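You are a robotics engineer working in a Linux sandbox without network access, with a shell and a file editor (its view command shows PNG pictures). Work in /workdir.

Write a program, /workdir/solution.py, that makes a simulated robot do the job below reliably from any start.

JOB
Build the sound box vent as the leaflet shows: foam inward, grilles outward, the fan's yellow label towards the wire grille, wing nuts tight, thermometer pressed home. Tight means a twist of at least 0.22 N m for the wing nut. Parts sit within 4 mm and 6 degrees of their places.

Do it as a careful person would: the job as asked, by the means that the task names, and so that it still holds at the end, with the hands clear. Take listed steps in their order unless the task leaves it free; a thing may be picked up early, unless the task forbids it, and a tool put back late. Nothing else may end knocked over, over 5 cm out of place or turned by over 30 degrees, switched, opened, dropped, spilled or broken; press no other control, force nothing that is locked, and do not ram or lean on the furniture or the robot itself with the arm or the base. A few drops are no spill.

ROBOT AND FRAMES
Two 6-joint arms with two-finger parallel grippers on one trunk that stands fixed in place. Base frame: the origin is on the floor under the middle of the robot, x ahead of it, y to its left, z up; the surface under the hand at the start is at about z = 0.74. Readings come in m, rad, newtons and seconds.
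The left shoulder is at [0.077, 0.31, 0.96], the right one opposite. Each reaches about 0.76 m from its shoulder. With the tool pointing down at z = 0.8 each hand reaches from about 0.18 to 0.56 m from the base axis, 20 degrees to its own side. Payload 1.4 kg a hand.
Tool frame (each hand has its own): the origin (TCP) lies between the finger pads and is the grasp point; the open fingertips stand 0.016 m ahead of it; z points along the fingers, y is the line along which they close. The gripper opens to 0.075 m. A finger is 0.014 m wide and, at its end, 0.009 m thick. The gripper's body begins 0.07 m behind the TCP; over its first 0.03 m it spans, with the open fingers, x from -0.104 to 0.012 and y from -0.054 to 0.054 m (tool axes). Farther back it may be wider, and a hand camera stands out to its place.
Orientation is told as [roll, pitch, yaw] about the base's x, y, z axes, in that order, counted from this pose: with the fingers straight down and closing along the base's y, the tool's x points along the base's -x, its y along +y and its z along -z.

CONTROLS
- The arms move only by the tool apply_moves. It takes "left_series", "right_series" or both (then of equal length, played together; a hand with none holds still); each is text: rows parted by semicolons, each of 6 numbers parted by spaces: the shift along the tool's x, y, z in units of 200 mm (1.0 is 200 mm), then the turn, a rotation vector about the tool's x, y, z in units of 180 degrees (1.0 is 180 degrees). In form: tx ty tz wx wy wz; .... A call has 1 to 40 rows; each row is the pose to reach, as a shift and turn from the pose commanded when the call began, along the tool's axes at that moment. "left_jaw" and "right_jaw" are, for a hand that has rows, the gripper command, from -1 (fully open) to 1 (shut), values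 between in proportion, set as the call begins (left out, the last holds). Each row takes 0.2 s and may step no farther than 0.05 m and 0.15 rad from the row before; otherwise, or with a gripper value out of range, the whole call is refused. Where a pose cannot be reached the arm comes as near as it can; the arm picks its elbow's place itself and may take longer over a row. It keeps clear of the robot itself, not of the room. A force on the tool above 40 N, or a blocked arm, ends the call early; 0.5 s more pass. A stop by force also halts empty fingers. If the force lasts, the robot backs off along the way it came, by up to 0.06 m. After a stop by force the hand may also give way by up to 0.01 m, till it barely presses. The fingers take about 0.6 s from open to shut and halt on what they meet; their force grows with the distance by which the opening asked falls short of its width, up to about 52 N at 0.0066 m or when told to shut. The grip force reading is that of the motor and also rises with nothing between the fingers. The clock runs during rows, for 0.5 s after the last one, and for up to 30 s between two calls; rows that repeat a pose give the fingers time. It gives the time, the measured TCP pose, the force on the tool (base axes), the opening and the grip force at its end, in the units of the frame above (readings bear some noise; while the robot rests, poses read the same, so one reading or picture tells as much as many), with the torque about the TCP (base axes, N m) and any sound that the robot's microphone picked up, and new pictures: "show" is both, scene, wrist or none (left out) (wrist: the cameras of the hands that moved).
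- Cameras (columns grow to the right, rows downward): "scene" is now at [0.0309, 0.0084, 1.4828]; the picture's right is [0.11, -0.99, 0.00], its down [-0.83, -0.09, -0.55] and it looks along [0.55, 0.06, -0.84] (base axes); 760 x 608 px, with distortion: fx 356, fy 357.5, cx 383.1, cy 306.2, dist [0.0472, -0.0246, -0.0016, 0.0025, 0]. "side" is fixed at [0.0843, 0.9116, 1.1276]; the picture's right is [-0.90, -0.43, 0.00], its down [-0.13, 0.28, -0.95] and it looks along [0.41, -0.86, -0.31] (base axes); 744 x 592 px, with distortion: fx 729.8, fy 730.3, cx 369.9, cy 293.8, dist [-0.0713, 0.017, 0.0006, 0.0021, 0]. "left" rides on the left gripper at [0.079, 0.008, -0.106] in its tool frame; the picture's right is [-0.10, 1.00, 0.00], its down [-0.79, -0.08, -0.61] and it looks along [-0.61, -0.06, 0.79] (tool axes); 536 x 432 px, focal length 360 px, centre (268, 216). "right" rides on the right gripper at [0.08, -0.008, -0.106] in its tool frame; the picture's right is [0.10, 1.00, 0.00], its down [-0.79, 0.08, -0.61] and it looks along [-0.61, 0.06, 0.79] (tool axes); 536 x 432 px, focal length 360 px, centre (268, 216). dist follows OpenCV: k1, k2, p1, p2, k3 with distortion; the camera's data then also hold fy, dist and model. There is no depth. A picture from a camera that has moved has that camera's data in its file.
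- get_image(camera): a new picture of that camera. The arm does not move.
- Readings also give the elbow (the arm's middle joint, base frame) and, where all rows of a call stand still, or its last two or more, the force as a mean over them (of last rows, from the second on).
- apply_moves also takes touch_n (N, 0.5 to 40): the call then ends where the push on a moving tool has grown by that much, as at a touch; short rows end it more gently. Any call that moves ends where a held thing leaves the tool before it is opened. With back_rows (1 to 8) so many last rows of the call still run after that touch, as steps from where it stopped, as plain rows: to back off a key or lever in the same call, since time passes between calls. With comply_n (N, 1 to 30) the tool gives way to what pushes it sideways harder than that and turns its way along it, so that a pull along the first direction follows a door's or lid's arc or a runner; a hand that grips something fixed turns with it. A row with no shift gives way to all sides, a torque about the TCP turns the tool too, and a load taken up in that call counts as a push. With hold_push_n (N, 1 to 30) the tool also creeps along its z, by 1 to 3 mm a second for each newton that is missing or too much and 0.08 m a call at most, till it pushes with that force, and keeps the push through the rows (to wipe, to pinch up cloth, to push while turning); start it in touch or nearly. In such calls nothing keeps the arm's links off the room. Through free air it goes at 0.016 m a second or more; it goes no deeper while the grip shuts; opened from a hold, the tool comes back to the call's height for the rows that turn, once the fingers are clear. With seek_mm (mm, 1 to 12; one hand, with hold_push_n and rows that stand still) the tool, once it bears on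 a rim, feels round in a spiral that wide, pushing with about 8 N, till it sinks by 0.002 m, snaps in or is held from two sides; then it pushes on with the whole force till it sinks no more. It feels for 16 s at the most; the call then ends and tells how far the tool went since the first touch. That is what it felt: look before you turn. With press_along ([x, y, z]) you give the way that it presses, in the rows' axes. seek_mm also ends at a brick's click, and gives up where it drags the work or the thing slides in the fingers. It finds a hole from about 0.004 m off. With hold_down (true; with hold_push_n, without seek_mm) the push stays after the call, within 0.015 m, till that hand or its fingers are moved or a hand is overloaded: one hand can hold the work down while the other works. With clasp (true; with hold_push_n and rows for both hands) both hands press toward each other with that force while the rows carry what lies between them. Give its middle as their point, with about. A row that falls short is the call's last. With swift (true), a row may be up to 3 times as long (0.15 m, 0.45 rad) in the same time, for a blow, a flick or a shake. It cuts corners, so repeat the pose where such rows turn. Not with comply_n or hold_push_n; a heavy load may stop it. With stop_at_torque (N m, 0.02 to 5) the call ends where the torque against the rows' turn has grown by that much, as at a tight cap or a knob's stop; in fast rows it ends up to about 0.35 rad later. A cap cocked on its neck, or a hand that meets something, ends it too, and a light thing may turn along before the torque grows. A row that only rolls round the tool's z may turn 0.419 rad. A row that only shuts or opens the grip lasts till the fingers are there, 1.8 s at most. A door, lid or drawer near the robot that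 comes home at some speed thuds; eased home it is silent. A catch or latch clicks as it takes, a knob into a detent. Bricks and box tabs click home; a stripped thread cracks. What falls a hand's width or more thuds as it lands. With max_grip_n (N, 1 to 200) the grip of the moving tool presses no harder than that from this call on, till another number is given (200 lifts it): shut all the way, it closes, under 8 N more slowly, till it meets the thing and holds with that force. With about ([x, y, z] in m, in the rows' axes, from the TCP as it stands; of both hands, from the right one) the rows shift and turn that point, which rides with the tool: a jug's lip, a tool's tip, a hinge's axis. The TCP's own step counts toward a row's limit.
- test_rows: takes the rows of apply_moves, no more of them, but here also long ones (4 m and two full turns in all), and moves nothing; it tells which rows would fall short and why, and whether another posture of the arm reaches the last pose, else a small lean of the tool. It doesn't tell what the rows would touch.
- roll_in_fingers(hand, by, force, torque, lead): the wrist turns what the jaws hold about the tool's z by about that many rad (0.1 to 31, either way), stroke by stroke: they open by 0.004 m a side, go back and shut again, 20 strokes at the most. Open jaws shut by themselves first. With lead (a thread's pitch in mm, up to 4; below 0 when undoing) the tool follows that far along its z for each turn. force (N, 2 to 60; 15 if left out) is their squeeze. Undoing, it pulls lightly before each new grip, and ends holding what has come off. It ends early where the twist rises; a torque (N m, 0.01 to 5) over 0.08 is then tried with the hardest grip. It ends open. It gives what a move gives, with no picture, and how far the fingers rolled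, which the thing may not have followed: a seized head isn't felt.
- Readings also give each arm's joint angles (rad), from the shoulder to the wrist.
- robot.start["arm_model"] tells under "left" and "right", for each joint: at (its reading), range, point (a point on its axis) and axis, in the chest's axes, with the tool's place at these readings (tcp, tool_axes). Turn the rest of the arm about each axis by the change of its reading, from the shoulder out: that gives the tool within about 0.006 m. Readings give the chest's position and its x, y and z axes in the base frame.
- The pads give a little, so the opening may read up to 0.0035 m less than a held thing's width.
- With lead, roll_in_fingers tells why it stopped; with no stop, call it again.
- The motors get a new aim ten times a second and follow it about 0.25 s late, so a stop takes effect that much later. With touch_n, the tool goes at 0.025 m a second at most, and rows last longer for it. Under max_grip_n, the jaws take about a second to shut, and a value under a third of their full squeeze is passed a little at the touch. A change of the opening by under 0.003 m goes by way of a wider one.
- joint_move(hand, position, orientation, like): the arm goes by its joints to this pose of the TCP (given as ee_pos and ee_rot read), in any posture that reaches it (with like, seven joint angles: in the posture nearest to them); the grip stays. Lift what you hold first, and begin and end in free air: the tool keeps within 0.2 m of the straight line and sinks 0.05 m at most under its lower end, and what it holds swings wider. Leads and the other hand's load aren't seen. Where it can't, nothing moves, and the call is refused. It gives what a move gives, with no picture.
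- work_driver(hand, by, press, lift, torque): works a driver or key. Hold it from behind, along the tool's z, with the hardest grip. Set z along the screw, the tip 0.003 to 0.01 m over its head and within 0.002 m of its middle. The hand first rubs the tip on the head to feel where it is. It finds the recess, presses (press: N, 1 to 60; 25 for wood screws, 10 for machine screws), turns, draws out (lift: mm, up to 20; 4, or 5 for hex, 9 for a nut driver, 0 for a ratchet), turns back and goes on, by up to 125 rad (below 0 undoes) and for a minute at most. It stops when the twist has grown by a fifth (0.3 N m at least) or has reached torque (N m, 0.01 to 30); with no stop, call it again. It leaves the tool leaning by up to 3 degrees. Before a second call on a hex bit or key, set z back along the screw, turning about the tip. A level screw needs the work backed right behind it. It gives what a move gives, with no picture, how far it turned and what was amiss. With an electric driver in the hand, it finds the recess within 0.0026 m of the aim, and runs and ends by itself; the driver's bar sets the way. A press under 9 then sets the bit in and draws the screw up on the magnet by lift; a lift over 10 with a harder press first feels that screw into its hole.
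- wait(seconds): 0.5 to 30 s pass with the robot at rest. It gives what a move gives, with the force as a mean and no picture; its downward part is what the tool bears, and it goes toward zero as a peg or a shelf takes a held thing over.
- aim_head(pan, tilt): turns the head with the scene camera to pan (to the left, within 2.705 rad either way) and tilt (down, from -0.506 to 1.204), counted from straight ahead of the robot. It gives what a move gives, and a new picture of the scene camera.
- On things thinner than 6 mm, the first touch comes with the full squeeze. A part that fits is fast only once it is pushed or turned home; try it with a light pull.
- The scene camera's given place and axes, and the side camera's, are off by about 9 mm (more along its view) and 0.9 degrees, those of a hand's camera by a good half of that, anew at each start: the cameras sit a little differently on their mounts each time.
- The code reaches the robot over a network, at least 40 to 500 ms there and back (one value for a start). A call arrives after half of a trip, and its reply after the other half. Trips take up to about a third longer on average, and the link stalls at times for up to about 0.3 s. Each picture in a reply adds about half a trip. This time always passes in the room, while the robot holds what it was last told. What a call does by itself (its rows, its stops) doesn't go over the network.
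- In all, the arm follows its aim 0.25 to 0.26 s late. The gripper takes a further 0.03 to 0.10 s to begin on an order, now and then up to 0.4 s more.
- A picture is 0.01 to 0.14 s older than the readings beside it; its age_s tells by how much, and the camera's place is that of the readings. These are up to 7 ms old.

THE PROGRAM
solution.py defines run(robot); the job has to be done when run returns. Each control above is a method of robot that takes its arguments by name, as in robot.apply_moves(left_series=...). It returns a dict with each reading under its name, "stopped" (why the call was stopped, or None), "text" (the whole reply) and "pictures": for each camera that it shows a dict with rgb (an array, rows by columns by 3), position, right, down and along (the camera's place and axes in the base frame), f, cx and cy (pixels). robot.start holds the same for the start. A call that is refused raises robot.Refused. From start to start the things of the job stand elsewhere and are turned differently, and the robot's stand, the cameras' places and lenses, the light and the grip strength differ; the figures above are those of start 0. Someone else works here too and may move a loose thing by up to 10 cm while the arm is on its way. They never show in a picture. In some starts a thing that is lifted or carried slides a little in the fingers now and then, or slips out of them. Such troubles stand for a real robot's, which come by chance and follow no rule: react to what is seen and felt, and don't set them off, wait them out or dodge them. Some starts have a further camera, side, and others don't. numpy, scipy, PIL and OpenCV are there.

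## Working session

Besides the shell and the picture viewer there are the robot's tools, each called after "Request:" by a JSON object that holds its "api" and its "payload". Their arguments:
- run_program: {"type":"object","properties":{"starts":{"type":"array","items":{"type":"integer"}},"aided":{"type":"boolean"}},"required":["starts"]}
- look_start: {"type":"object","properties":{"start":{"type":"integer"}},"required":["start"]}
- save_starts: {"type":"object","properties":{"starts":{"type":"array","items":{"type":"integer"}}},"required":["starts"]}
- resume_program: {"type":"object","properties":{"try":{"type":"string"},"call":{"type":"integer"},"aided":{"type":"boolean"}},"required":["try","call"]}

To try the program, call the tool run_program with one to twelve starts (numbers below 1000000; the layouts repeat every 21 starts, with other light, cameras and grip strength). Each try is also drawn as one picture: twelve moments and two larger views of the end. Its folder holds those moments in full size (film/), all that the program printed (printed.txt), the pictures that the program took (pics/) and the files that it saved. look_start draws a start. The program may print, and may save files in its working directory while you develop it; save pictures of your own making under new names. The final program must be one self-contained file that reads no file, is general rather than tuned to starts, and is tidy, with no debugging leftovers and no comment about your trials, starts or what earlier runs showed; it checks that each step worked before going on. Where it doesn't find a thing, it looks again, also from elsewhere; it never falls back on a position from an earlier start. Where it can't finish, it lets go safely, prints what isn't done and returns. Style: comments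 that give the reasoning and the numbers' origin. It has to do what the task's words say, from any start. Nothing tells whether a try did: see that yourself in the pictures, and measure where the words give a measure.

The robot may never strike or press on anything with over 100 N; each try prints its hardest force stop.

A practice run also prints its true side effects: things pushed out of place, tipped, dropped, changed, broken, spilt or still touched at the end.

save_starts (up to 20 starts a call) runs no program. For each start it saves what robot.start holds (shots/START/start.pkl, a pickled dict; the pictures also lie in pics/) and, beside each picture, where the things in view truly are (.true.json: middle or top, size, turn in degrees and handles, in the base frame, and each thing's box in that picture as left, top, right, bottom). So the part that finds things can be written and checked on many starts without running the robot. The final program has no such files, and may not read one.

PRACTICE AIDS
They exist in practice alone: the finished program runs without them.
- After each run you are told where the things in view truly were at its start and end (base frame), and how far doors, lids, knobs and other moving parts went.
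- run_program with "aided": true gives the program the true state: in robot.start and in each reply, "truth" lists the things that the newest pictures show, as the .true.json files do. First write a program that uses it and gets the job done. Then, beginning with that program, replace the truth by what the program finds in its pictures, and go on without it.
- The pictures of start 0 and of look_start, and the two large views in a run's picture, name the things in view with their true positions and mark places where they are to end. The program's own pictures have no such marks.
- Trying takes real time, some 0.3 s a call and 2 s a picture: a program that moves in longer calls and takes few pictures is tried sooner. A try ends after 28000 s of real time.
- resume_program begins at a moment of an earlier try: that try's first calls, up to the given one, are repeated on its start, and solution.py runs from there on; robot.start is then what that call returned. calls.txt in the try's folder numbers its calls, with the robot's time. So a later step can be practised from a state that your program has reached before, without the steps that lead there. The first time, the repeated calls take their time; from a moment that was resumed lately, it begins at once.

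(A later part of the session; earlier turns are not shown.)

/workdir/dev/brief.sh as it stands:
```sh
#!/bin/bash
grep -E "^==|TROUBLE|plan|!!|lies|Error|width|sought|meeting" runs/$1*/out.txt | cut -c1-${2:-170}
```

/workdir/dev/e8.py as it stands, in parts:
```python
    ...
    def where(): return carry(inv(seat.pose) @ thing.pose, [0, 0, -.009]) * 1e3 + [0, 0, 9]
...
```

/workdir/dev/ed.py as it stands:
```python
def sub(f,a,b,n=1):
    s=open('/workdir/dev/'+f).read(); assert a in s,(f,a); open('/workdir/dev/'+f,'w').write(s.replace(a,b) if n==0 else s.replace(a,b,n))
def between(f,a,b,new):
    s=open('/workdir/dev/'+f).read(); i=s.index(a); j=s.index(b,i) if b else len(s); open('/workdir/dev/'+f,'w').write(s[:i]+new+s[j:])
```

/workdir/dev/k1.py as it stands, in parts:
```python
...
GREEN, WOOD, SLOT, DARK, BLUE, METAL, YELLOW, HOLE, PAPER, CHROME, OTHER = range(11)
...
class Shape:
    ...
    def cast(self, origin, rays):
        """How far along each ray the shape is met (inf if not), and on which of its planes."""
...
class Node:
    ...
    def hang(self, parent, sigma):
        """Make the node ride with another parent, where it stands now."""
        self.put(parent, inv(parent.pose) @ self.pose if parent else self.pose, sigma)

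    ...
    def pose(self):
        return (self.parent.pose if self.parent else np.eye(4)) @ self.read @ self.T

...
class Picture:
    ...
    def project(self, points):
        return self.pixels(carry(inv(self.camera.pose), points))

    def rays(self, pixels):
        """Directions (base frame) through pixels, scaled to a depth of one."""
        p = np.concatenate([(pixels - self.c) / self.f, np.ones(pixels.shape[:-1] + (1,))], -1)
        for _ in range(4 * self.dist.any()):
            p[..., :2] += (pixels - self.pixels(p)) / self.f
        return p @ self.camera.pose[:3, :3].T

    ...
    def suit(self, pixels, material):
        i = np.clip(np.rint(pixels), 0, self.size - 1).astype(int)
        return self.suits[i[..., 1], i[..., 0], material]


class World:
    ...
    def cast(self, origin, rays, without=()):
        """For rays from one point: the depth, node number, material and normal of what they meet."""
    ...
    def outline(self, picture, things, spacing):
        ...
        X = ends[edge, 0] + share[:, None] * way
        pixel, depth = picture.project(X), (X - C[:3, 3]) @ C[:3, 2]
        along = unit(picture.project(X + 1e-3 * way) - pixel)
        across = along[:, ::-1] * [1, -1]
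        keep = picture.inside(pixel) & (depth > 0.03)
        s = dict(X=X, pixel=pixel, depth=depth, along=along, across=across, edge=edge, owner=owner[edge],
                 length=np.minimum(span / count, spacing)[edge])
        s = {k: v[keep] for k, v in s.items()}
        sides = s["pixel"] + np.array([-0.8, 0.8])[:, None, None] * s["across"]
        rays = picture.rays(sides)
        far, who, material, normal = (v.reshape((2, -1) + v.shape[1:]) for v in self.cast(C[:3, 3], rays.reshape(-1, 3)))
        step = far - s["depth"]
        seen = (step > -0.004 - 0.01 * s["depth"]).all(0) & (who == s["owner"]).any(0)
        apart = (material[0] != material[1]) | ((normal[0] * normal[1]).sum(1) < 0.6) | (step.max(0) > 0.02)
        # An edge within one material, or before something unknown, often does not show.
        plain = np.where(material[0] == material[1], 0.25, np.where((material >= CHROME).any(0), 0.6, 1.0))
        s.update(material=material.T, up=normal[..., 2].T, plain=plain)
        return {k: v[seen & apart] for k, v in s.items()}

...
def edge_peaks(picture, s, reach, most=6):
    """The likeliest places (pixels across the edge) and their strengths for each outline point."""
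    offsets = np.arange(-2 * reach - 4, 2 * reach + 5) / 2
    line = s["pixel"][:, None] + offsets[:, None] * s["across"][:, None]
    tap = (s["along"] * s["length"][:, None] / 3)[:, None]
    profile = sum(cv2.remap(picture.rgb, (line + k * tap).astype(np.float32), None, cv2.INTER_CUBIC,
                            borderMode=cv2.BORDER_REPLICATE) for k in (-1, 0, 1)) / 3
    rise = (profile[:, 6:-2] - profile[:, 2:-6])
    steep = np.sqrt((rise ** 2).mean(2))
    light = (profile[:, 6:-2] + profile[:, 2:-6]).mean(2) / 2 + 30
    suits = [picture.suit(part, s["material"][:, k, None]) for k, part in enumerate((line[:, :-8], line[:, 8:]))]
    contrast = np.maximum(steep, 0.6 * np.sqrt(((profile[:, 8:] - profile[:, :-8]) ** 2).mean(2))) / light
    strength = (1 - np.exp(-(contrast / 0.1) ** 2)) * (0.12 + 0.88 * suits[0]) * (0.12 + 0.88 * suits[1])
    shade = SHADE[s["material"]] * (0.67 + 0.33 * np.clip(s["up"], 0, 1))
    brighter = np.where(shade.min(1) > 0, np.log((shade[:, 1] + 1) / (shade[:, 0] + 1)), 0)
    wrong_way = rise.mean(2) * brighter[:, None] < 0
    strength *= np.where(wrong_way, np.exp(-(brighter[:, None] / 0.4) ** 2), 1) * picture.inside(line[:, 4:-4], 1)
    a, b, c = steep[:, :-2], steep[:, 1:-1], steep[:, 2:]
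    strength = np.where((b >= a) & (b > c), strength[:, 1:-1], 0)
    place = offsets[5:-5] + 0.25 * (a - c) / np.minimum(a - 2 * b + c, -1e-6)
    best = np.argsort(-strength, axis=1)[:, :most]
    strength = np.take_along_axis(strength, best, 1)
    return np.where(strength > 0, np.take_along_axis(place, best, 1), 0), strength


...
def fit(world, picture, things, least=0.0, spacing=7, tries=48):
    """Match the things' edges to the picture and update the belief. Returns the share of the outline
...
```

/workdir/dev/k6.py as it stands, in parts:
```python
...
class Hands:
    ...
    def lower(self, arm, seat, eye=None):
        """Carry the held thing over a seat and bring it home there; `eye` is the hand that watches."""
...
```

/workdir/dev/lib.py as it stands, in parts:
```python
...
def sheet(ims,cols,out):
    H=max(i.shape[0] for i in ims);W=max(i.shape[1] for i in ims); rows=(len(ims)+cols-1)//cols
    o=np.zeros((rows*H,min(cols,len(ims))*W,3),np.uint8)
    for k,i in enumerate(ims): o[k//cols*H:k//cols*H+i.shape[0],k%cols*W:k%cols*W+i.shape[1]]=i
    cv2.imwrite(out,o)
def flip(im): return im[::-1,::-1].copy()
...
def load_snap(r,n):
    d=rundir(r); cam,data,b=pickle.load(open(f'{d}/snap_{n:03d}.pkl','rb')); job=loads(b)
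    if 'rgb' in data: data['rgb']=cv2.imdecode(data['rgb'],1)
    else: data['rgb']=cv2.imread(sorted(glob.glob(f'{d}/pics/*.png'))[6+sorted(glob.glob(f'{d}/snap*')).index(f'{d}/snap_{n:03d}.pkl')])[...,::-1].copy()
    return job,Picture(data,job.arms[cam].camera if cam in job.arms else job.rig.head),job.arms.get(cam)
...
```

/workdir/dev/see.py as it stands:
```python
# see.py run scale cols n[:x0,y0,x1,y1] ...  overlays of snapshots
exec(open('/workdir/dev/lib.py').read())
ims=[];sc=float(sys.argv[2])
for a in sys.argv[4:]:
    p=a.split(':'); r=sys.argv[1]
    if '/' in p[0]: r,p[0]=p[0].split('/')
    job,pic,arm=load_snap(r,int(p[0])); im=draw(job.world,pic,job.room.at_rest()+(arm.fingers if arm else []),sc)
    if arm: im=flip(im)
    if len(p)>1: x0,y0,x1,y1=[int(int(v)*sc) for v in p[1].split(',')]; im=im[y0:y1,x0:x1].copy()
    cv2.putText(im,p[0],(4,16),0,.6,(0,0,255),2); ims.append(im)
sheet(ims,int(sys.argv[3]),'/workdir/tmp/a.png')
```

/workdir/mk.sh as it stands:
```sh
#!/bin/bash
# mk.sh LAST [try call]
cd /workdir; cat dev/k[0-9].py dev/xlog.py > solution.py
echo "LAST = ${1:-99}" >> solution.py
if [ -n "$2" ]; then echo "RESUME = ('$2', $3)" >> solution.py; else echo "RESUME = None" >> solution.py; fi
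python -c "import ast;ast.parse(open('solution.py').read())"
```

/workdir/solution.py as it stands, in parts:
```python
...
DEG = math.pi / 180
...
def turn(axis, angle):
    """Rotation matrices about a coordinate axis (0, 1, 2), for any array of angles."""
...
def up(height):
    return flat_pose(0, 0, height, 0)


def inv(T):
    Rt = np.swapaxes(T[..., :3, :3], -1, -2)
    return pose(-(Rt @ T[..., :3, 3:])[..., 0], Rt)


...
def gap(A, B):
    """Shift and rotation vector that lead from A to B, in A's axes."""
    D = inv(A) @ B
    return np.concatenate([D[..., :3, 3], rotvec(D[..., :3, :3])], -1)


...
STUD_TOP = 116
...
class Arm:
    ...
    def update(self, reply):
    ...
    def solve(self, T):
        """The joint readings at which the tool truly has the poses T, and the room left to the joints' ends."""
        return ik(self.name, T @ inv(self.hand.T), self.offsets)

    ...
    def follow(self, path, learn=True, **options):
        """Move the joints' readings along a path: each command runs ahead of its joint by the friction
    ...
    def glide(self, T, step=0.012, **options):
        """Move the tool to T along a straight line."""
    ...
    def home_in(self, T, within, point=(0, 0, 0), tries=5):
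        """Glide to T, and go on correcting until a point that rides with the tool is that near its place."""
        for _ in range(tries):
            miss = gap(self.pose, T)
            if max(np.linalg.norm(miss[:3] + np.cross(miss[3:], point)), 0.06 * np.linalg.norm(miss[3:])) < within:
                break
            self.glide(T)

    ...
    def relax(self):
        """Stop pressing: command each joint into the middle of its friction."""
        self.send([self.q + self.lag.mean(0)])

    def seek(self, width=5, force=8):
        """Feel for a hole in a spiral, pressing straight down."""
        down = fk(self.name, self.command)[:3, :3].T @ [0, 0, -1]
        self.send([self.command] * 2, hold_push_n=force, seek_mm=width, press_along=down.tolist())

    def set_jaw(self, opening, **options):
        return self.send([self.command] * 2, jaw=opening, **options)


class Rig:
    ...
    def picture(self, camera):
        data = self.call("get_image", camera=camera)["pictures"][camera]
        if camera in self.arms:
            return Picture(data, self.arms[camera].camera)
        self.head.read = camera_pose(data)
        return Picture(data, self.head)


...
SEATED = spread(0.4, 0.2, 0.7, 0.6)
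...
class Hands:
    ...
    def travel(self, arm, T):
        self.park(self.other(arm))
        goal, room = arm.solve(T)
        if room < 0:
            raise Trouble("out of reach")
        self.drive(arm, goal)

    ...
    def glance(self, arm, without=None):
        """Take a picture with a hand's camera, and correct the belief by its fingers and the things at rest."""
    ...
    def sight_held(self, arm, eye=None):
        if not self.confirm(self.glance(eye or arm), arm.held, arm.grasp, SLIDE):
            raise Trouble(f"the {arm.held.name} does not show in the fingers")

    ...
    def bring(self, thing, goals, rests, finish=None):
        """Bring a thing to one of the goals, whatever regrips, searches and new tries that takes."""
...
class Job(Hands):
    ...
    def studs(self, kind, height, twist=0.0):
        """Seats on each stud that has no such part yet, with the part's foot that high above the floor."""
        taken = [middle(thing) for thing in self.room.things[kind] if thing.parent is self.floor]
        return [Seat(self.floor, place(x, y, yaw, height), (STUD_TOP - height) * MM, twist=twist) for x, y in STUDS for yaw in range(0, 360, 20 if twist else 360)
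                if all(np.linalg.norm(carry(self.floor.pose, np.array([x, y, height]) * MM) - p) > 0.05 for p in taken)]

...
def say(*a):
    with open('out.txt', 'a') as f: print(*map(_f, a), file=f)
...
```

View /workdir/runs/016_start24/film.png

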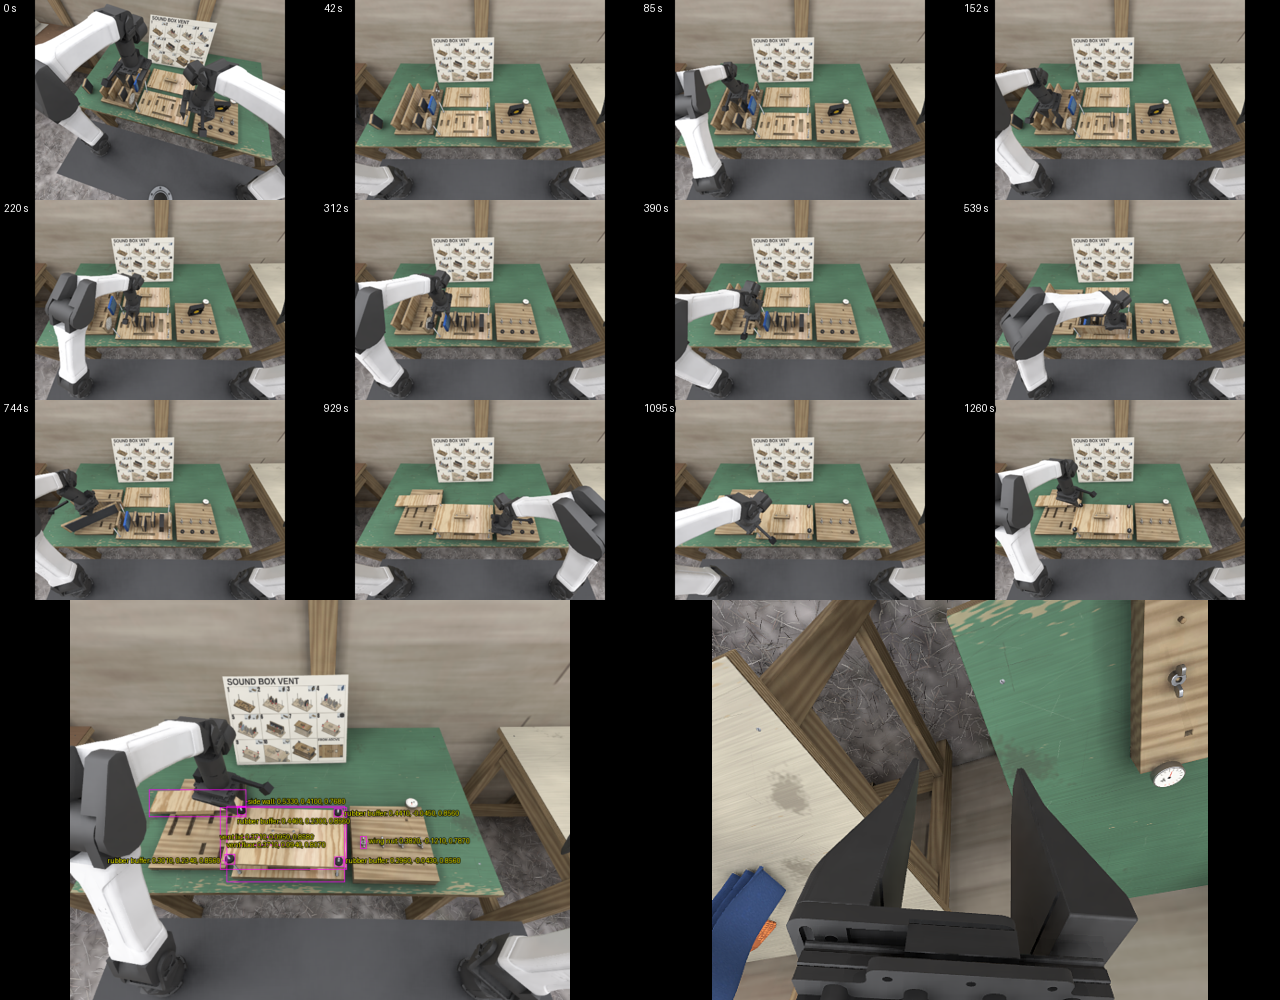

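```bash
cd /workdir; awk '/== step 10/,/== step 12/' runs/016_start24/out.txt | grep -v "glance\|^      @" | cut -c1-175 | tail -42; ls runs/016_start24/film
```

```text
   confirm wall 1 0.76 21722.52 0.97 [-0.6 0.0 0.0] [0.0 0.5 -0.1]
   down [0.0 -1.4 -0.3] [-0.1 -0.1 0.1] [0.9 -0.8 3.5]
   confirm wall 1 0.74 13748.05 0.93 [3.6 -1.0 0.3] [0.1 -0.8 0.0]
   lies [3.5 -2.2 0.3] [0.1 -0.8 0.0]
   truth wall [479.0 382.0 808.0] -90.00 0 belief off [10.6 5.1 -1.3]
   find wall False 0.51 (0.32 11978.17 30507.08) (0.81 0.09 -0.19 0.04 -0.11) 2884 [491.0 385.7 807.1] [-0.0 0.0 1.0] -90.54
   find wall False 0.40 (0.28 8164.44 20996.58) (0.70 -0.10 -0.23 -0.25 -0.21) 2380 [491.4 385.1 806.9] [-0.0 -0.0 1.0] -90.40
   find wall False 0.67 (0.47 125.33 4112.21) (-0.15 0.20 0.02 1.17 -0.22) 20456 [326.8 90.1 795.9] [-0.0 -0.0 1.0] -91.56
   find wall True 0.55 (0.40 -345.06 24658.82) (1.05 -0.64 -0.33 -0.31 -0.67) 2884 [327.0 98.3 795.9] [-0.0 -0.0 1.0] -91.32
   loosened after 0.49
   find wall True 2.04 (0.83 -1537.79 36291.23) (2.54 -0.23 0.70 0.16 -0.35) 1732 [327.0 98.4 795.8] [-0.0 -0.0 1.0] -91.33
   truth wall [317.0 95.0 795.0] -91.00 0 belief off [10.0 3.4 0.8]
  plan wall ((left [24.0 2.2 75.0] [0.0 0.0 -1.0] 35) (left [0.0 2.2 75.0] [-0.3 -0.0 -1.0] 1)) 6.98 12
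   confirm wall 1 0.72 11689.71 0.89 [-0.4 -0.2 -0.1] [0.1 0.5 0.1]
   width 0.0161 0.0164 grip off [1.8 -0.9 0.8] [0.4 0.5 -0.4]
   confirm wall 1 0.74 19635.13 0.94 [0.0 0.1 -1.1] [-0.0 -0.0 -0.2]
   down [-0.7 3.6 1.2] [0.7 -0.1 -0.0] [-1.2 0.6 3.2]
   confirm wall 1 0.69 11271.03 0.87 [3.2 1.5 0.1] [-0.2 -0.3 0.2]
   lies [3.2 5.7 0.1] [-0.2 -0.3 0.2]
   truth wall [392.0 386.0 808.0] 120.00 0 belief off [10.7 3.4 -1.4]
   find wall False 1.98 (0.48 43449.28 26442.52) (2.28 1.67 1.72 0.71 0.74) 2524 [405.1 390.8 806.5] [-0.0 -0.0 1.0] 119.61
   truth wall [392.0 386.0 808.0] 120.00 0 belief off [13.1 4.8 -1.5]
  plan wall ((left [0.0 2.2 75.0] [-0.3 -0.0 -1.0] 1)) 2.65 2
   loosened after 0.46
   confirm wall 1 0.75 14941.69 0.95 [-2.1 1.6 0.2] [-0.0 0.2 0.2]
   width 0.0159 0.0164 grip off [0.5 0.4 0.8] [0.1 0.2 0.2]
   loosened after 0.40
   confirm wall 1 0.64 23111.81 0.97 [-0.3 -0.0 0.5] [-0.1 0.2 -0.0]
   loosened after 0.47
   confirm wall 1 0.64 23063.82 0.97 [-0.2 -0.0 0.1] [-0.0 0.0 0.0]
   down [-0.9 0.2 8.3] [-0.2 0.2 0.3] [0.3 2.1 8.8]
   sought [0.1 -1.2 6.8] [-0.4 1.0 1.0] [-0.5 1.5 2.5]
   down [-1.3 -1.4 6.9] [-0.2 0.6 0.7] [-4.9 3.5 3.5]
   loosened after 0.46
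   confirm wall 1 0.67 17792.12 0.96 [-2.0 -0.0 0.2] [-0.0 1.4 -0.3]
   down [1.1 0.5 -0.8] [0.3 -0.5 0.1] [1.6 2.7 3.3]
   down [1.1 -0.1 -0.6] [0.1 -0.3 0.1] [3.4 0.5 0.7]
   loosened after 0.45
   confirm wall 1 0.63 10256.64 0.93 [0.5 -0.3 -1.4] [0.2 -0.8 -0.0]
   lies [0.3 -0.2 -1.4] [0.2 -0.8 -0.0]
   truth wall [424.0 93.0 795.0] 89.00 0 belief off [10.6 2.2 -0.5]
== step 12  call 398 cpu 138.55
00_0s.png
01_42s.png
02_85s.png
03_152s.png
04_220s.png
05_312s.png
06_390s.png
07_539s.png
08_744s.png
09_929s.png
10_1095s.png
11_1260s.png
```

```bash
cd /workdir; awk '/== step 11/,/== step 12/' runs/016_start24/out.txt | cut -c1-150 | head -32 | grep -n "@\|find\|lies" | tr '\n' ' ' | cut -c1-900; ls runs/016_start24/snap_3[0-5]*| xargs -n1 basename | tr '\n' ' '
```

```text
4:      @311 8:      @320 12:      @327 14:   lies [3.5 -2.2 0.3] [0.1 -0.8 0.0] 17:      @329 18:   find wall False 0.51 (0.32 11978.17 30507.08) (0.81 0.09 -0.19 0.04 -0.11) 2884 [491.0 385.7 807.1] [-0.0 0.0 1.0] -90.54 20:      @331 21:   find wall False 0.40 (0.28 8164.44 20996.58) (0.70 -0.10 -0.23 -0.25 -0.21) 2380 [491.4 385.1 806.9] [-0.0 -0.0 1.0] -90.40 22:   find wall False 0.67 (0.47 125.33 4112.21) (-0.15 0.20 0.02 1.17 -0.22) 20456 [326.8 90.1 795.9] [-0.0 -0.0 1.0] -91.56 24:      @335 25:   find wall True 0.55 (0.40 -345.06 24658.82) (1.05 -0.64 -0.33 -0.31 -0.67) 2884 [327.0 98.3 795.9] [-0.0 -0.0 1.0] -91.32 28:      @337 29:   find wall True 2.04 (0.83 -1537.79 36291.23) (2.54 -0.23 0.70 0.16 -0.35) 1732 [327.0 98.4 795.8] [-0.0 -0.0 1.0] -91.33 
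snap_301.pkl snap_309.pkl snap_311.pkl snap_320.pkl snap_327.pkl snap_329.pkl snap_331.pkl snap_335.pkl snap_337.pkl snap_339.pkl snap_348.pkl snap_355.pkl snap_357.pkl snap_359.pkl 
```

```bash
cd /workdir; export OMP_NUM_THREADS=1; python dev/see.py 016_start24 1 2 320 327 329 331
```

```text
(no output)
```

View /workdir/tmp/a.png

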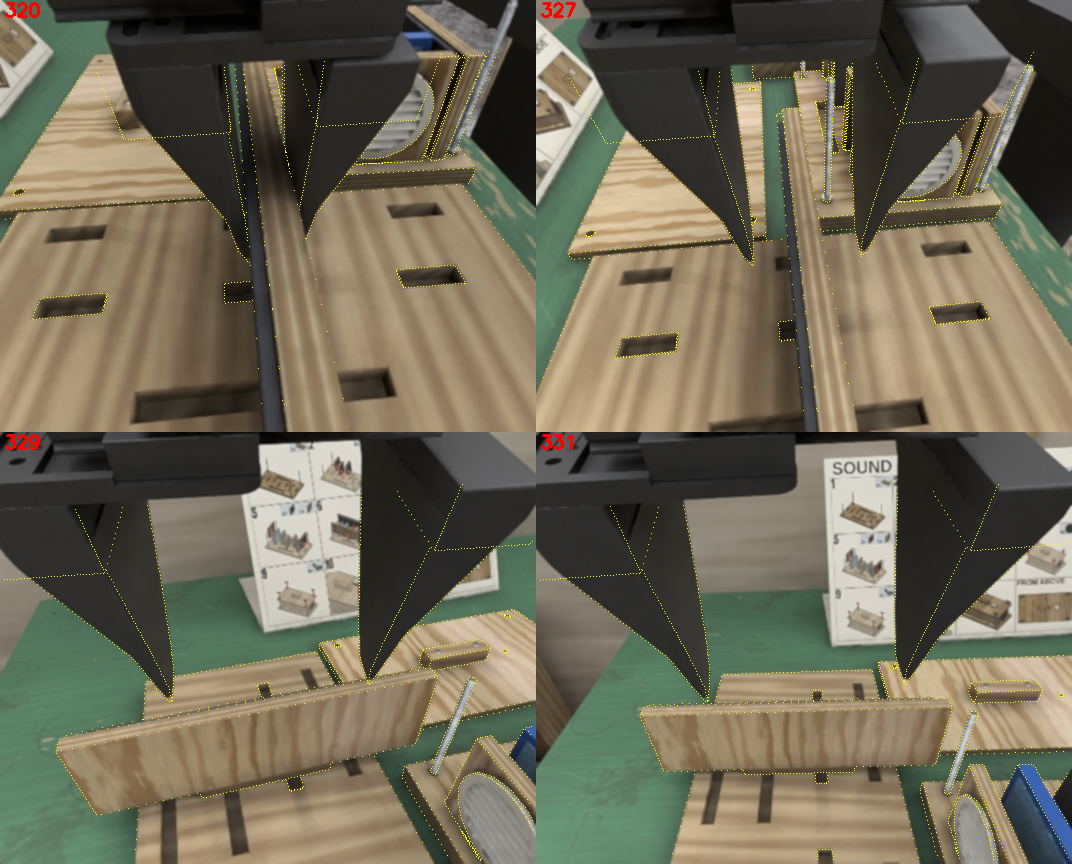

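```bash
cd /workdir; export OMP_NUM_THREADS=1; cat > tmp/d6.py <<'E'
exec(open('/workdir/dev/lib.py').read())
job,pic,arm=load_snap('016_start24',329); w=job.world; th=job.room.things['wall'][1]
q=fit(w,pic,[th]); s=w.last; print(q)
im=cv2.resize(np.clip(pic.rgb,0,255).astype(np.uint8)[...,::-1],None,fx=2,fy=2)
for p,f in zip(pic.project(s['X']),s['found']): cv2.circle(im,tuple((p*2).astype(int).tolist()),3,(0,int(255*f),int(255*(1-f))),-1)
su=cv2.resize((pic.suits[...,[WOOD,GREEN,METAL]]*255).astype(np.uint8),None,fx=2,fy=2)
sheet([flip(im)[400:],flip(su)[400:]],1,'tmp/a.png'); print(pic.rgb[432-320,536-250],pic.rgb[432-400,536-250],pic.rgb[432-340,536-100])
E
python tmp/d6.py; dev/brief.sh 016_start34 150 | grep -v "width\|!!.*click" | head -70
```

```text
0.3274320629631883
[139.48 117.65  88.45] [180.36 161.19 129.23] [154.06 136.   102.31]
== step 0  call 0 cpu 1.11
== step 1  call 4 cpu 17.31
== step 2  call 13 cpu 22.66
== step 3 (baffle 2) call 13 cpu 22.70
  plan baffle ((left [0.0 0.0 75.0] [0.4 0.0 -0.9] 1)) 2.91 3
   !! 31 stopped stopped in row 2 (left hand): it sank and bears again, or is held from two sides; the commanded pose is now the measured one
   sought [2.0 1.0 -4.2] [-0.5 -0.7 -0.0] [-0.6 2.1 2.2]
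   lies [0.1 -0.0 -3.1] [0.2 0.0 -0.1]
== step 4 (baffle 1) call 36 cpu 27.05
  plan baffle ((left [0.0 0.0 75.0] [0.0 0.0 -1.0] 2)) 2.54 3
  TROUBLE the baffle is not where it was 38
  plan baffle ((left [0.0 0.0 75.0] [0.0 0.0 -1.0] 1)) 2.57 3
   lies [0.7 0.2 -3.2] [0.1 -0.4 0.0]
== step 5 (baffle 0) call 69 cpu 43.76
  plan baffle ((left [0.0 0.0 75.0] [0.0 0.0 -1.0] 1)) 2.49 2
   !! 79 stopped stopped in row 12 (left hand): the held thing left the tool; the commanded pose is now the measured one
  TROUBLE stopped in row 12 (left hand): the held thing left the tool; the commanded pose is now the measured one 79
  TROUBLE the baffle cannot be found 94
  TROUBLE the baffle cannot be found 109
  TROUBLE the baffle cannot be found 124
  plan baffle ((right [0.0 0.0 75.0] [0.1 0.0 -1.0] 1)) 2.79 4
   lies [1.3 0.3 -2.4] [-0.0 -0.4 0.1]
== step 6 (fan 0) call 159 cpu 115.44
  plan fan ((right [0.0 0.0 58.8] [-0.3 -0.0 -1.0] 1)) 3.25 2
   sought [-0.8 1.4 7.9] [-1.7 0.1 -0.3] [-0.7 -0.2 3.4]
   sought [-1.6 0.9 7.3] [-1.8 -0.1 -1.5] [-0.8 0.6 3.5]
   sought [-9.3 -0.3 8.0] [-1.7 1.4 -1.2] [-0.1 -0.7 3.3]
  TROUBLE the fan does not go home 203
  plan fan ((right [1.3 0.0 57.9] [-0.3 0.0 -1.0] 1)) 2.87 2
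   sought [-4.1 -3.0 9.8] [-3.0 4.3 1.5] [-0.4 -0.9 3.1]
   sought [-15.5 -3.6 20.7] [-0.6 6.5 0.5] [0.4 -0.8 2.5]
   sought [0.6 0.4 7.4] [0.8 -0.4 -0.4] [-1.0 0.3 3.1]
  TROUBLE the fan does not go home 236
  plan fan ((right [3.3 0.0 68.1] [-0.3 0.0 -0.9] 1)) 2.64 2
   !! 246 stopped stopped in row 2 (right hand): it sank and bears again, or is held from two sides; the commanded pose is now the measured one
   sought [-5.1 -0.1 -1.6] [-1.5 4.4 0.7] [0.1 0.2 3.7]
   lies [-0.5 0.1 -3.9] [0.1 -0.3 -0.4]
== step 7 (filter 0) call 251 cpu 143.81
  plan filter ((left [0.0 0.0 75.0] [0.1 0.0 -1.0] 1)) 2.48 2
   !! 270 stopped stopped in row 2 (left hand): it sank and bears again, or is held from two sides; the commanded pose is now the measured one
   sought [-2.4 0.0 1.1] [-0.1 -1.9 1.1] [-0.8 0.3 1.8]
   lies [0.0 0.1 -1.2] [0.1 0.1 -0.1]
== step 8 (louvre 0) call 275 cpu 149.91
  plan louvre ((left [20.0 1.5 75.0] [-0.3 -0.0 -1.0] 17) (right [0.0 1.5 75.0] [0.1 0.0 -1.0] 1)) 5.51 27
   lies [1.4 0.8 -1.3] [0.5 0.8 0.5]
  plan louvre ((right [0.0 1.5 75.0] [0.1 0.0 -1.0] 1)) 2.82 2
   lies [-0.1 -0.1 -0.7] [-0.2 0.0 -0.3]
== step 9 (grille 0) call 329 cpu 170.17
  plan grille ((left [0.0 1.5 75.0] [-0.3 -0.0 -1.0] 27) (right [0.0 1.5 75.0] [0.0 0.0 -1.0] 1)) 5.41 15
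   sought [-3.2 2.7 11.4] [-1.7 1.2 -0.0] [-0.5 0.4 2.9]
   sought [-2.8 2.6 11.7] [-0.5 -0.1 -0.5] [0.1 0.8 2.7]
   sought [-2.5 2.6 11.6] [-0.6 -0.0 -0.1] [-0.5 0.4 2.8]
  TROUBLE the grille does not go home 377
  plan grille ((left [1.6 1.3 77.9] [-0.3 0.0 -1.0] 27) (right [0.0 1.5 75.0] [0.0 0.0 -1.0] 1)) 5.08 12
   sought [-3.8 0.5 9.5] [-0.7 0.1 -0.1] [-0.8 0.8 2.7]
   sought [-2.0 0.9 10.3] [-1.6 3.3 1.0] [-0.8 -0.8 3.1]
   sought [-5.0 0.4 10.3] [-1.1 0.2 0.8] [0.8 -0.4 3.1]
  TROUBLE the grille does not go home 419
  plan grille ((left [1.7 1.4 78.0] [-0.3 0.0 -1.0] 27) (right [0.0 1.5 75.0] [0.0 0.0 -1.0] 1)) 5.07 12
   sought [-2.3 0.7 10.7] [-1.9 1.8 0.6] [-0.7 0.3 2.2]
   sought [-2.5 1.8 10.6] [-1.8 1.9 0.6] [-0.3 0.0 2.9]
   sought [-3.4 0.9 10.7] [-1.9 1.9 -0.3] [0.3 0.0 3.0]
  TROUBLE the grille does not go home 463
  plan grille ((left [1.6 1.4 77.8] [-0.3 0.0 -1.0] 27) (right [0.0 1.5 75.0] [0.0 0.0 -1.0] 1)) 5.07 12
   sought [-4.3 1.4 10.9] [-2.0 2.0 1.0] [0.0 0.0 3.6]
   sought [-3.1 0.9 11.1] [-2.0 1.9 0.9] [-0.2 -0.8 3.7]
   sought [-3.6 2.2 11.1] [-1.5 1.4 -0.3] [-0.4 0.2 2.7]
  TROUBLE the grille does not go home 503
  plan grille ((left [1.5 1.4 77.7] [-0.3 0.0 -1.0] 27) (right [0.0 1.5 75.0] [0.0 0.0 -1.0] 1)) 5.07 12
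   sought [-2.3 1.4 11.0] [-2.0 1.9 0.7] [-0.3 -0.4 3.5]
```

View /workdir/tmp/a.png

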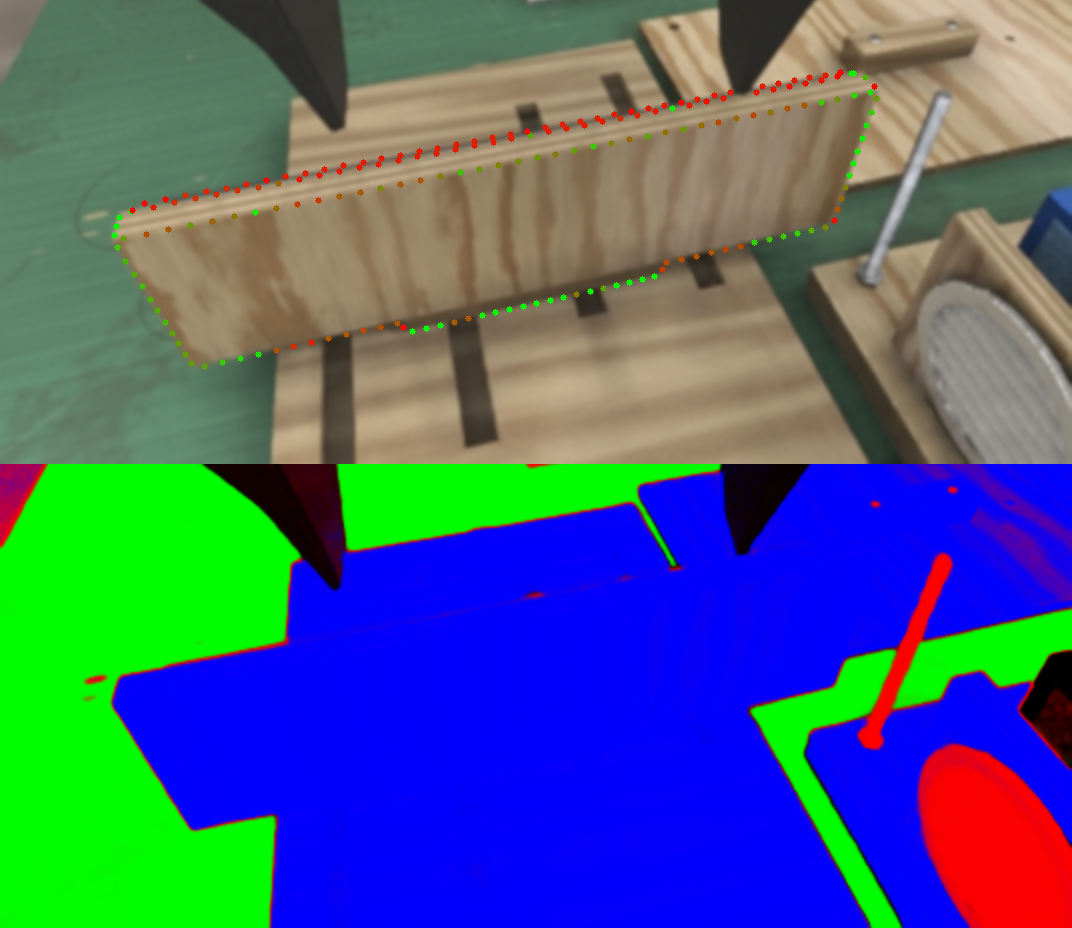

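```bash
cd /workdir; export OMP_NUM_THREADS=1; awk '/== step 6/,/== step 7/' runs/016_start34/out.txt | cut -c1-130 | head -34; ls runs/016_start34/snap_{07,08,17,18,34,35}*| xargs -n1 basename | tr '\n' ' '
```

```text
== step 6 (fan 0) call 159 cpu 115.44
   glance right 0.50 0.52 [-0.7 -5.6 2.1] [-0.3 0.7 0.1]
      @161
   find fan False 2.47 (0.67 23731.46 16246.49) (2.76 2.13 2.77 2.18 0.66 2.12) 7056 [546.5 -378.2 816.6] [-0.0 0.0 1.0] 174.17
   truth fan [548.0 -375.0 818.0] -6.00 0 belief off [-1.5 -3.2 -1.4]
  plan fan ((right [0.0 0.0 58.8] [-0.3 -0.0 -1.0] 1)) 3.25 2
   glance right 0.49 0.79 [5.1 -1.5 0.8] [-0.7 0.0 -0.5]
      @163
   confirm fan 1 0.67 14236.75 0.89 [-0.5 -0.8 -0.0] [0.0 0.1 0.2]
   width 0.0244 0.02492 grip off [1.1 0.2 -0.8] [0.2 0.2 -0.0]
   loosened after 0.43
   glance right 0.32 0.43 [0.0 0.0 0.0] [0.0 0.0 0.0]
      @170
   confirm fan 1 0.44 25182.13 0.90 [-0.2 -0.1 1.2] [-0.1 -0.1 0.1]
   confirm fan 4 0.44 25206.97 0.90 [-0.1 -0.2 1.2] [-0.2 -0.2 0.2]
   loosened after 0.43
   glance right 0.32 0.43 [0.0 0.0 0.0] [0.0 0.0 0.0]
      @173
   confirm fan 1 0.39 25258.06 0.87 [0.6 0.0 0.2] [0.0 -0.3 0.1]
   confirm fan 4 0.40 25281.68 0.87 [0.6 0.0 0.2] [0.0 -0.3 0.1]
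   down [0.4 0.2 6.5] [0.1 -0.4 0.1] [0.5 -0.9 9.7]
   sought [-0.8 1.4 7.9] [-1.7 0.1 -0.3] [-0.7 -0.2 3.4]
   loosened after 0.44
   glance right 0.33 0.44 [0.0 0.0 0.0] [0.0 0.0 0.0]
      @184
   confirm fan 1 0.42 25297.22 0.86 [-0.3 -0.0 -0.0] [0.0 0.1 -0.0]
   confirm fan 4 0.42 25259.40 0.86 [-0.4 -0.0 -0.1] [0.0 0.1 -0.0]
   down [-0.1 -0.9 6.7] [-0.0 -0.1 0.1] [0.2 -1.3 8.2]
   sought [-1.6 0.9 7.3] [-1.8 -0.1 -1.5] [-0.8 0.6 3.5]
   loosened after 0.41
   glance right 0.34 0.42 [0.0 0.0 0.0] [0.0 0.0 0.0]
      @195
   confirm fan 1 0.42 25261.76 0.88 [0.4 0.1 0.0] [0.1 -0.3 -0.0]
   confirm fan 4 0.42 25280.73 0.88 [0.5 0.1 0.0] [0.1 -0.3 -0.1]
snap_071.pkl snap_073.pkl snap_082.pkl snap_084.pkl snap_088.pkl snap_170.pkl snap_173.pkl snap_184.pkl snap_348.pkl snap_358.pkl 
```

```bash
cd /workdir; export OMP_NUM_THREADS=1; python dev/see.py 016_start34 1 3 73 82 84 173 348 358
```

```text
(no output)
```

View /workdir/tmp/a.png

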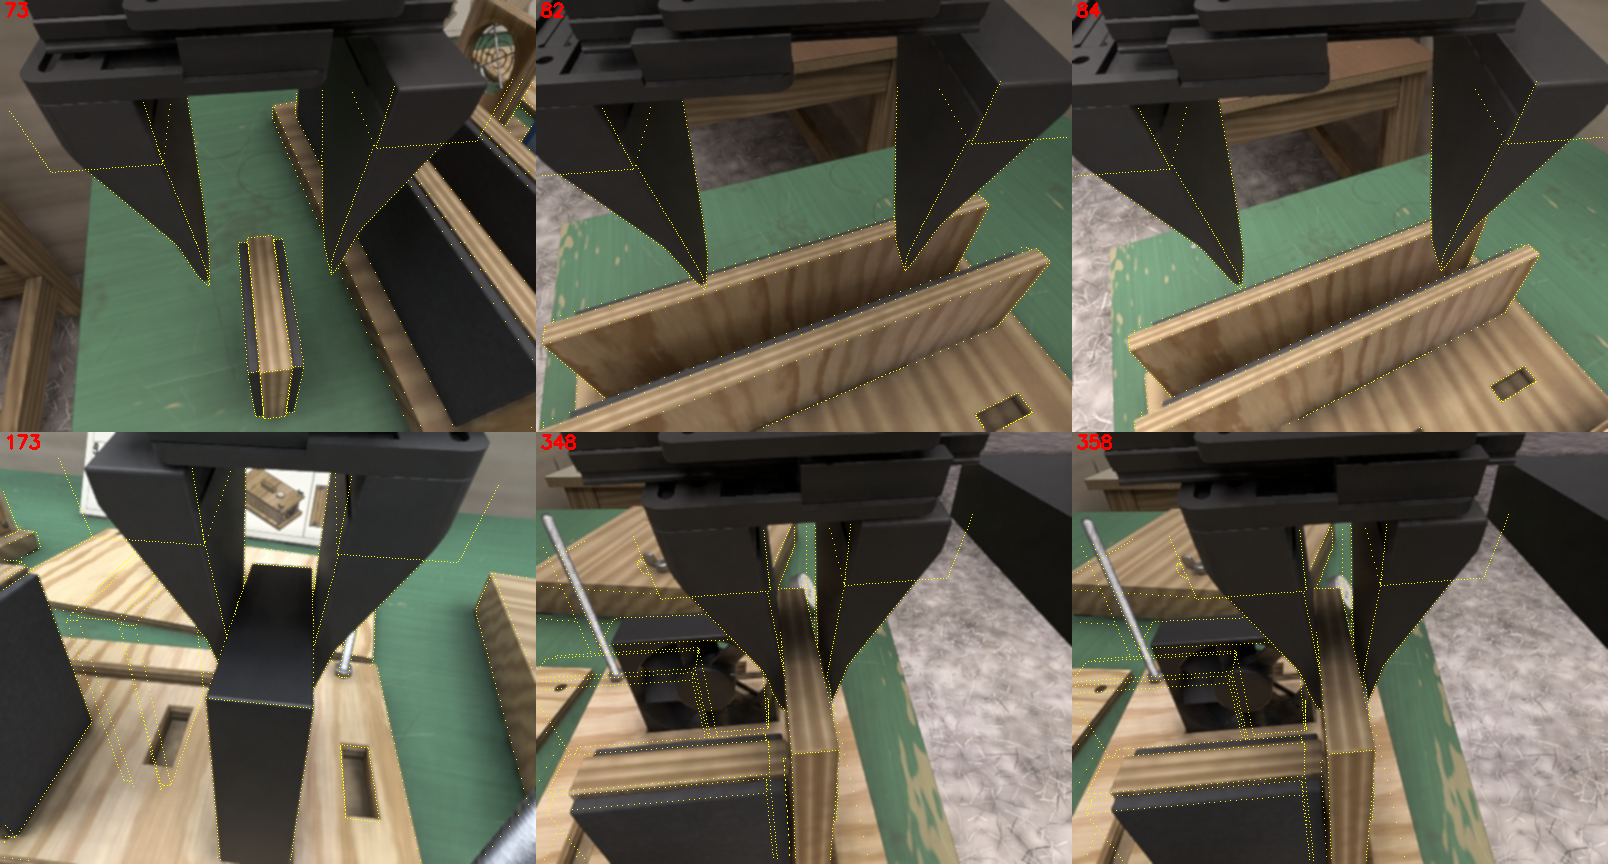

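```bash
cd /workdir; python - <<'E'
import pickle,numpy as np
L=pickle.load(open('runs/016_start34/log.pkl','rb'))
for n,name,k,o in L[73:81]:
    print(n,name,{a:(len(b.split(';')) if 'series' in a else b) for a,b in k.items()},o.get('t'),o.get('left_ee_pos'),o.get('left_grip_width'),o.get('left_grasp_force'),o.get('stopped'))
print(L[78][3]['text'][:1500]); print(L[78][3].keys())
for r in('016_start34','016_start24'):
    L=pickle.load(open(f'runs/{r}/log.pkl','rb'))
    print({(n,l) for n,name,k,o in L for l in o['text'].split('\n') if 'sound' in l.lower() or 'thud' in l or 'click' in l})
E
cat runs/016_start34/printed.txt | tail -5; sed -n 77,81p runs/016_start34/calls.txt | cut -c1-200
```

```text
74 apply_moves {'left_series': 2} 195.3 [0.3728, 0.4389, 0.8577] 0.0459 0.0 None
75 apply_moves {'left_series': 4} 196.9 [0.3731, 0.4379, 0.8248] 0.0459 0.0 None
76 apply_moves {'left_series': 2} 198.1 [0.375, 0.4388, 0.8235] 0.0459 0.1 None
77 apply_moves {'max_grip_n': 200, 'left_jaw': 1.0, 'left_series': 2} 199.4 [0.3751, 0.4386, 0.8228] 0.02 57.9 None
78 apply_moves {'left_series': 2} 200.7 [0.376, 0.4387, 0.8376] 0.02 58.9 None
79 apply_moves {'left_jaw': 1.0, 'left_series': 30} 204.0 [0.4317, 0.3214, 0.9647] 0.0 41.5 stopped in row 12 (left hand): the held thing left the tool; the commanded pose is now the measured one
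80 apply_moves {'left_jaw': 0.09333333333333327, 'left_series': 2} 205.4 [0.4327, 0.3226, 0.9645] 0.034 0.0 None
81 apply_moves {'left_jaw': -1.0, 'left_series': 11} 208.5 [0.4318, 0.2907, 0.9313] 0.0751 0.1 None
t: 204.0
left_ee_pos: [0.4317, 0.3214, 0.9647]
left_ee_rot: [-0.014, -0.038, 0.005]
left_wrist_force: [3.6, 0.3, 1.2]
left_wrist_torque: [-0.04, 0.03, 0.08]
left_grip_width: 0.0
left_grasp_force: 41.5
left_joint angles: [-0.058, 0.541, 0.0, 1.192, 1.372, 1.555, -0.054]
left_elbow: [0.2158, 0.3087, 1.1855]
right_ee_pos: [0.2493, -0.479, 1.0201]
right_ee_rot: [0.002, -0.11, -0.504]
right_wrist_force: [-0.3, -0.8, 0.3]
right_wrist_torque: [-0.01, -0.02, 0.05]
right_grip_width: 0.0752
right_grasp_force: 0.1
right_joint angles: [-0.737, 0.031, 0.0, 1.62, 1.384, 1.543, -0.23]
right_elbow: [0.0815, -0.3211, 1.2265]
left joints allow a turn about the tool's z of: [1.92, -2.094]
chest position: [0.0001, 0.0001, 0.9598]
chest axes: [[1.0, 0.0, 0.0], [0.0, 1.0, -0.0001], [0.0, 0.0001, 1.0]]
head pan, tilt: [0.0, 0.949]
stopped in row 12 (left hand): the held thing left the tool; the commanded pose is now the measured one
dict_keys(['stopped', 'text', 't', 'left_ee_pos', 'left_ee_rot', 'left_wrist_force', 'left_wrist_torque', 'left_grip_width', 'left_grasp_force', 'left_joint angles', 'left_elbow', 'right_ee_pos', 'right_ee_rot', 'right_wrist_force', 'right_wrist_torque', 'right_grip_width', 'right_grasp_force', 'right_joint angles', 'right_elbow', "left joints allow a turn about the tool's z of", 'chest position', 'chest axes', 'head pan, tilt', 'stopped in row 12 (left hand)', 'truth'])
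set()
set()
77 199.4 s apply_moves
78 200.7 s apply_moves
79 204.0 s apply_moves
80 205.4 s apply_moves
81 208.5 s apply_moves
```

```bash
cd /workdir; python - <<'E'
exec(open('/workdir/dev/ed.py').read())
between('k1.py','''        sides = s["pixel"] + np.array([-0.8, 0.8])''','''        return {k: v[seen & apart]''','''        sides = s["pixel"] + np.array([-0.8, 0.8, -2.4, 2.4])[:, None, None] * s["across"]
        found = [v.reshape((4, -1) + v.shape[1:]) for v in self.cast(C[:3, 3], picture.rays(sides).reshape(-1, 3))]
        far, who, material, normal = (v[:2] for v in found)
        step = far - s["depth"]
        seen = (step > -0.004 - 0.01 * s["depth"]).all(0) & (who == s["owner"]).any(0)
        apart = (material[0] != material[1]) | ((normal[0] * normal[1]).sum(1) < 0.6) | (step.max(0) > 0.02)
        # An edge within one material, or before something unknown, often does not show; nor does a sliver's colour.
        sliver = material != found[2][2:]
        plain = np.where(material[0] == material[1], 0.25, np.where((material >= CHROME).any(0), 0.6, 1.0))
        s.update(material=material.T, up=normal[..., 2].T, plain=plain * np.where(sliver.any(0), 0.3, 1), sliver=sliver.T)
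''')
sub('k1.py','''    suits = [picture.suit(part, s["material"][:, k, None]) for k, part''','''    suits = [np.maximum(picture.suit(part, s["material"][:, k, None]), 0.5 * s["sliver"][:, k, None])
             for k, part''')
E
cat > dev/e9.py <<'E'
def _tr(job, arm, name='wing nut'):
    R = job.rig.robot; c = arm.pose[:3, 3]
    t = min([t for t in R.truth if name in t['name']], key=lambda t: np.linalg.norm(t['centre'] - c), default=None)
    f = [t for t in R.truth if 'vent lid' in t['name']]
    say('   TRUE', t and (np.array(t['centre']) * 1e3, t['yaw'], t['tilt']), f and (np.array(f[0]['centre']) * 1e3, f[0]['yaw']))
def _turn(job, arm, axis, angle, drop, **o):
    a = np.linspace(0, 1, int(abs(angle) / 0.13) + 2)[1:]
    T = axis @ pose(np.outer(a, [0, 0, -drop]), turn(2, a * angle)) @ inv(axis) @ arm.pose
    q, room = arm.solve(T); r = arm.follow(list(q), learn=False, **o)
    d = gap(T[-1], arm.pose)
    say('   turned', angle / DEG, room.min(), d[:3] * 1e3, d[3:] / DEG, arm.force, np.array(r[arm.name + '_wrist_torque']) * 100, arm.width)
    return r
def _screw(job, arm, seat):
    thing = arm.held
    def aim(h): return up(h) @ seat.pose @ inv(thing.pose) @ arm.pose
    def rep(w): say('   ' + w, gap(seat.pose, thing.pose)[:3] * 1e3, gap(seat.pose, thing.pose)[3:] / DEG, arm.force)
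    job.travel(arm, aim(0.02)); job.sight_held(arm)
    arm.home_in(aim(0.011), 0.001, tries=2); job.sight_held(arm); _tr(job, arm)
    arm.home_in(aim(0.008), 0.0007, tries=3); rep('over')
    arm.glide(aim(-0.006), 0.003, learn=False); rep('down'); job.glance(arm); _tr(job, arm)
    arm.seek(4, 5); rep('sought'); job.glance(arm); _tr(job, arm)
    axis = seat.pose; grip = inv(thing.pose) @ arm.pose
    for k in range(4):
        _turn(job, arm, axis, -math.pi, 0.002, stop_at_torque=0.4); rep('after'); job.glance(arm); _tr(job, arm)
        if k < 1:
            _turn(job, arm, axis, math.pi, 0.0); rep('back'); job.glance(arm); _tr(job, arm); continue
        arm.relax(); arm.set_jaw(0.05)
        if arm.held: thing.hang(job.floor, SEATED); arm.held = None
        job.glance(arm); _tr(job, arm)
        _turn(job, arm, axis, math.pi, 0.0)
        job.glance(arm); _tr(job, arm)
        arm.set_jaw(0); say('   width', arm.width)
    arm.set_jaw(0.05)
def _exp(job):
    job.bring(job.room.things["nut"][0], job.studs("nut", STUD_TOP - 4, -math.pi), job.rests, functools.partial(_screw, job))
_steps = Job.steps
Job.steps = lambda s: _steps(s)[:17] + [functools.partial(_exp, s)]
E
./mk.sh 18 016_start24 598; cat dev/e9.py >> solution.py
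```

```text
(no output)
```

Request:
{"api": "resume_program", "payload": {"try": "016_start24", "call": 598, "aided": true}}

```text
start 24: the program ran to its end; ended at 1382 s after 31 calls; force stops 1, the hardest at 47 N; side effects: none; picture: runs/017_start24/film.png
truly, at the start (base frame, m): vent floor middle [0.385, 0.1, 0.807], turned -90.0 degrees; side wall middle [0.479, 0.474, 0.797], turned 0.0 degrees; side wall middle [0.479, 0.419, 0.797], turned 0.0 degrees; foam baffle middle [0.374, 0.359, 0.797], turned 0.0 degrees; foam baffle middle [0.479, 0.359, 0.797], turned 0.0 degrees; foam baffle middle [0.371, 0.603, 0.788], turned 18.0 degrees; louvre panel middle [0.361, 0.301, 0.797], turned 0.0 degrees; wire grille panel middle [0.597, 0.3, 0.797], turned 0.0 degrees; blue dust filter middle [0.479, 0.302, 0.797], turned 0.0 degrees; cooling fan middle [0.439, -0.204, 0.818], turned -77.0 degrees; vent lid middle [0.59, 0.1, 0.755], turned -90.0 degrees; rubber buffer middle [0.321, -0.121, 0.782], turned -90.0 degrees; rubber buffer middle [0.321, -0.176, 0.782], turned -90.0 degrees; rubber buffer middle [0.32, -0.231, 0.782], turned -90.0 degrees; rubber buffer middle [0.32, -0.286, 0.782], turned -90.0 degrees; wing nut middle [0.381, -0.121, 0.787], turned 0.0 degrees
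truly, at the end (base frame, m): vent floor middle [0.302, 0.216, 0.824], turned -119.0 degrees; side wall middle [0.471, 0.608, 0.797], turned 7.0 degrees; side wall middle [0.477, 0.553, 0.797], turned 7.0 degrees; foam baffle middle [0.381, 0.48, 0.797], turned 7.0 degrees; foam baffle middle [0.462, 0.331, 0.75], turned 27.0 degrees; foam baffle middle [0.353, 0.668, 0.75], turned 22.0 degrees; louvre panel middle [0.376, 0.421, 0.797], turned 5.0 degrees; wire grille panel middle [0.601, 0.316, 0.747], turned -31.0 degrees; blue dust filter middle [0.506, 0.483, 0.766], turned -19.0 degrees; cooling fan middle [0.33, 0.324, 0.779], turned -84.0 degrees; vent lid middle [0.373, 0.066, 0.775], turned -90.0 degrees; rubber buffer middle [0.132, -0.081, 0.056], turned -122.0 degrees; rubber buffer middle [0.44, -0.034, 0.785], turned -177.0 degrees; rubber buffer middle [0.321, -0.231, 0.782], turned -89.0 degrees; rubber buffer middle [0.32, -0.286, 0.782], turned -90.0 degrees; wing nut middle [0.381, -0.121, 0.787], turned 0.0 degrees
```

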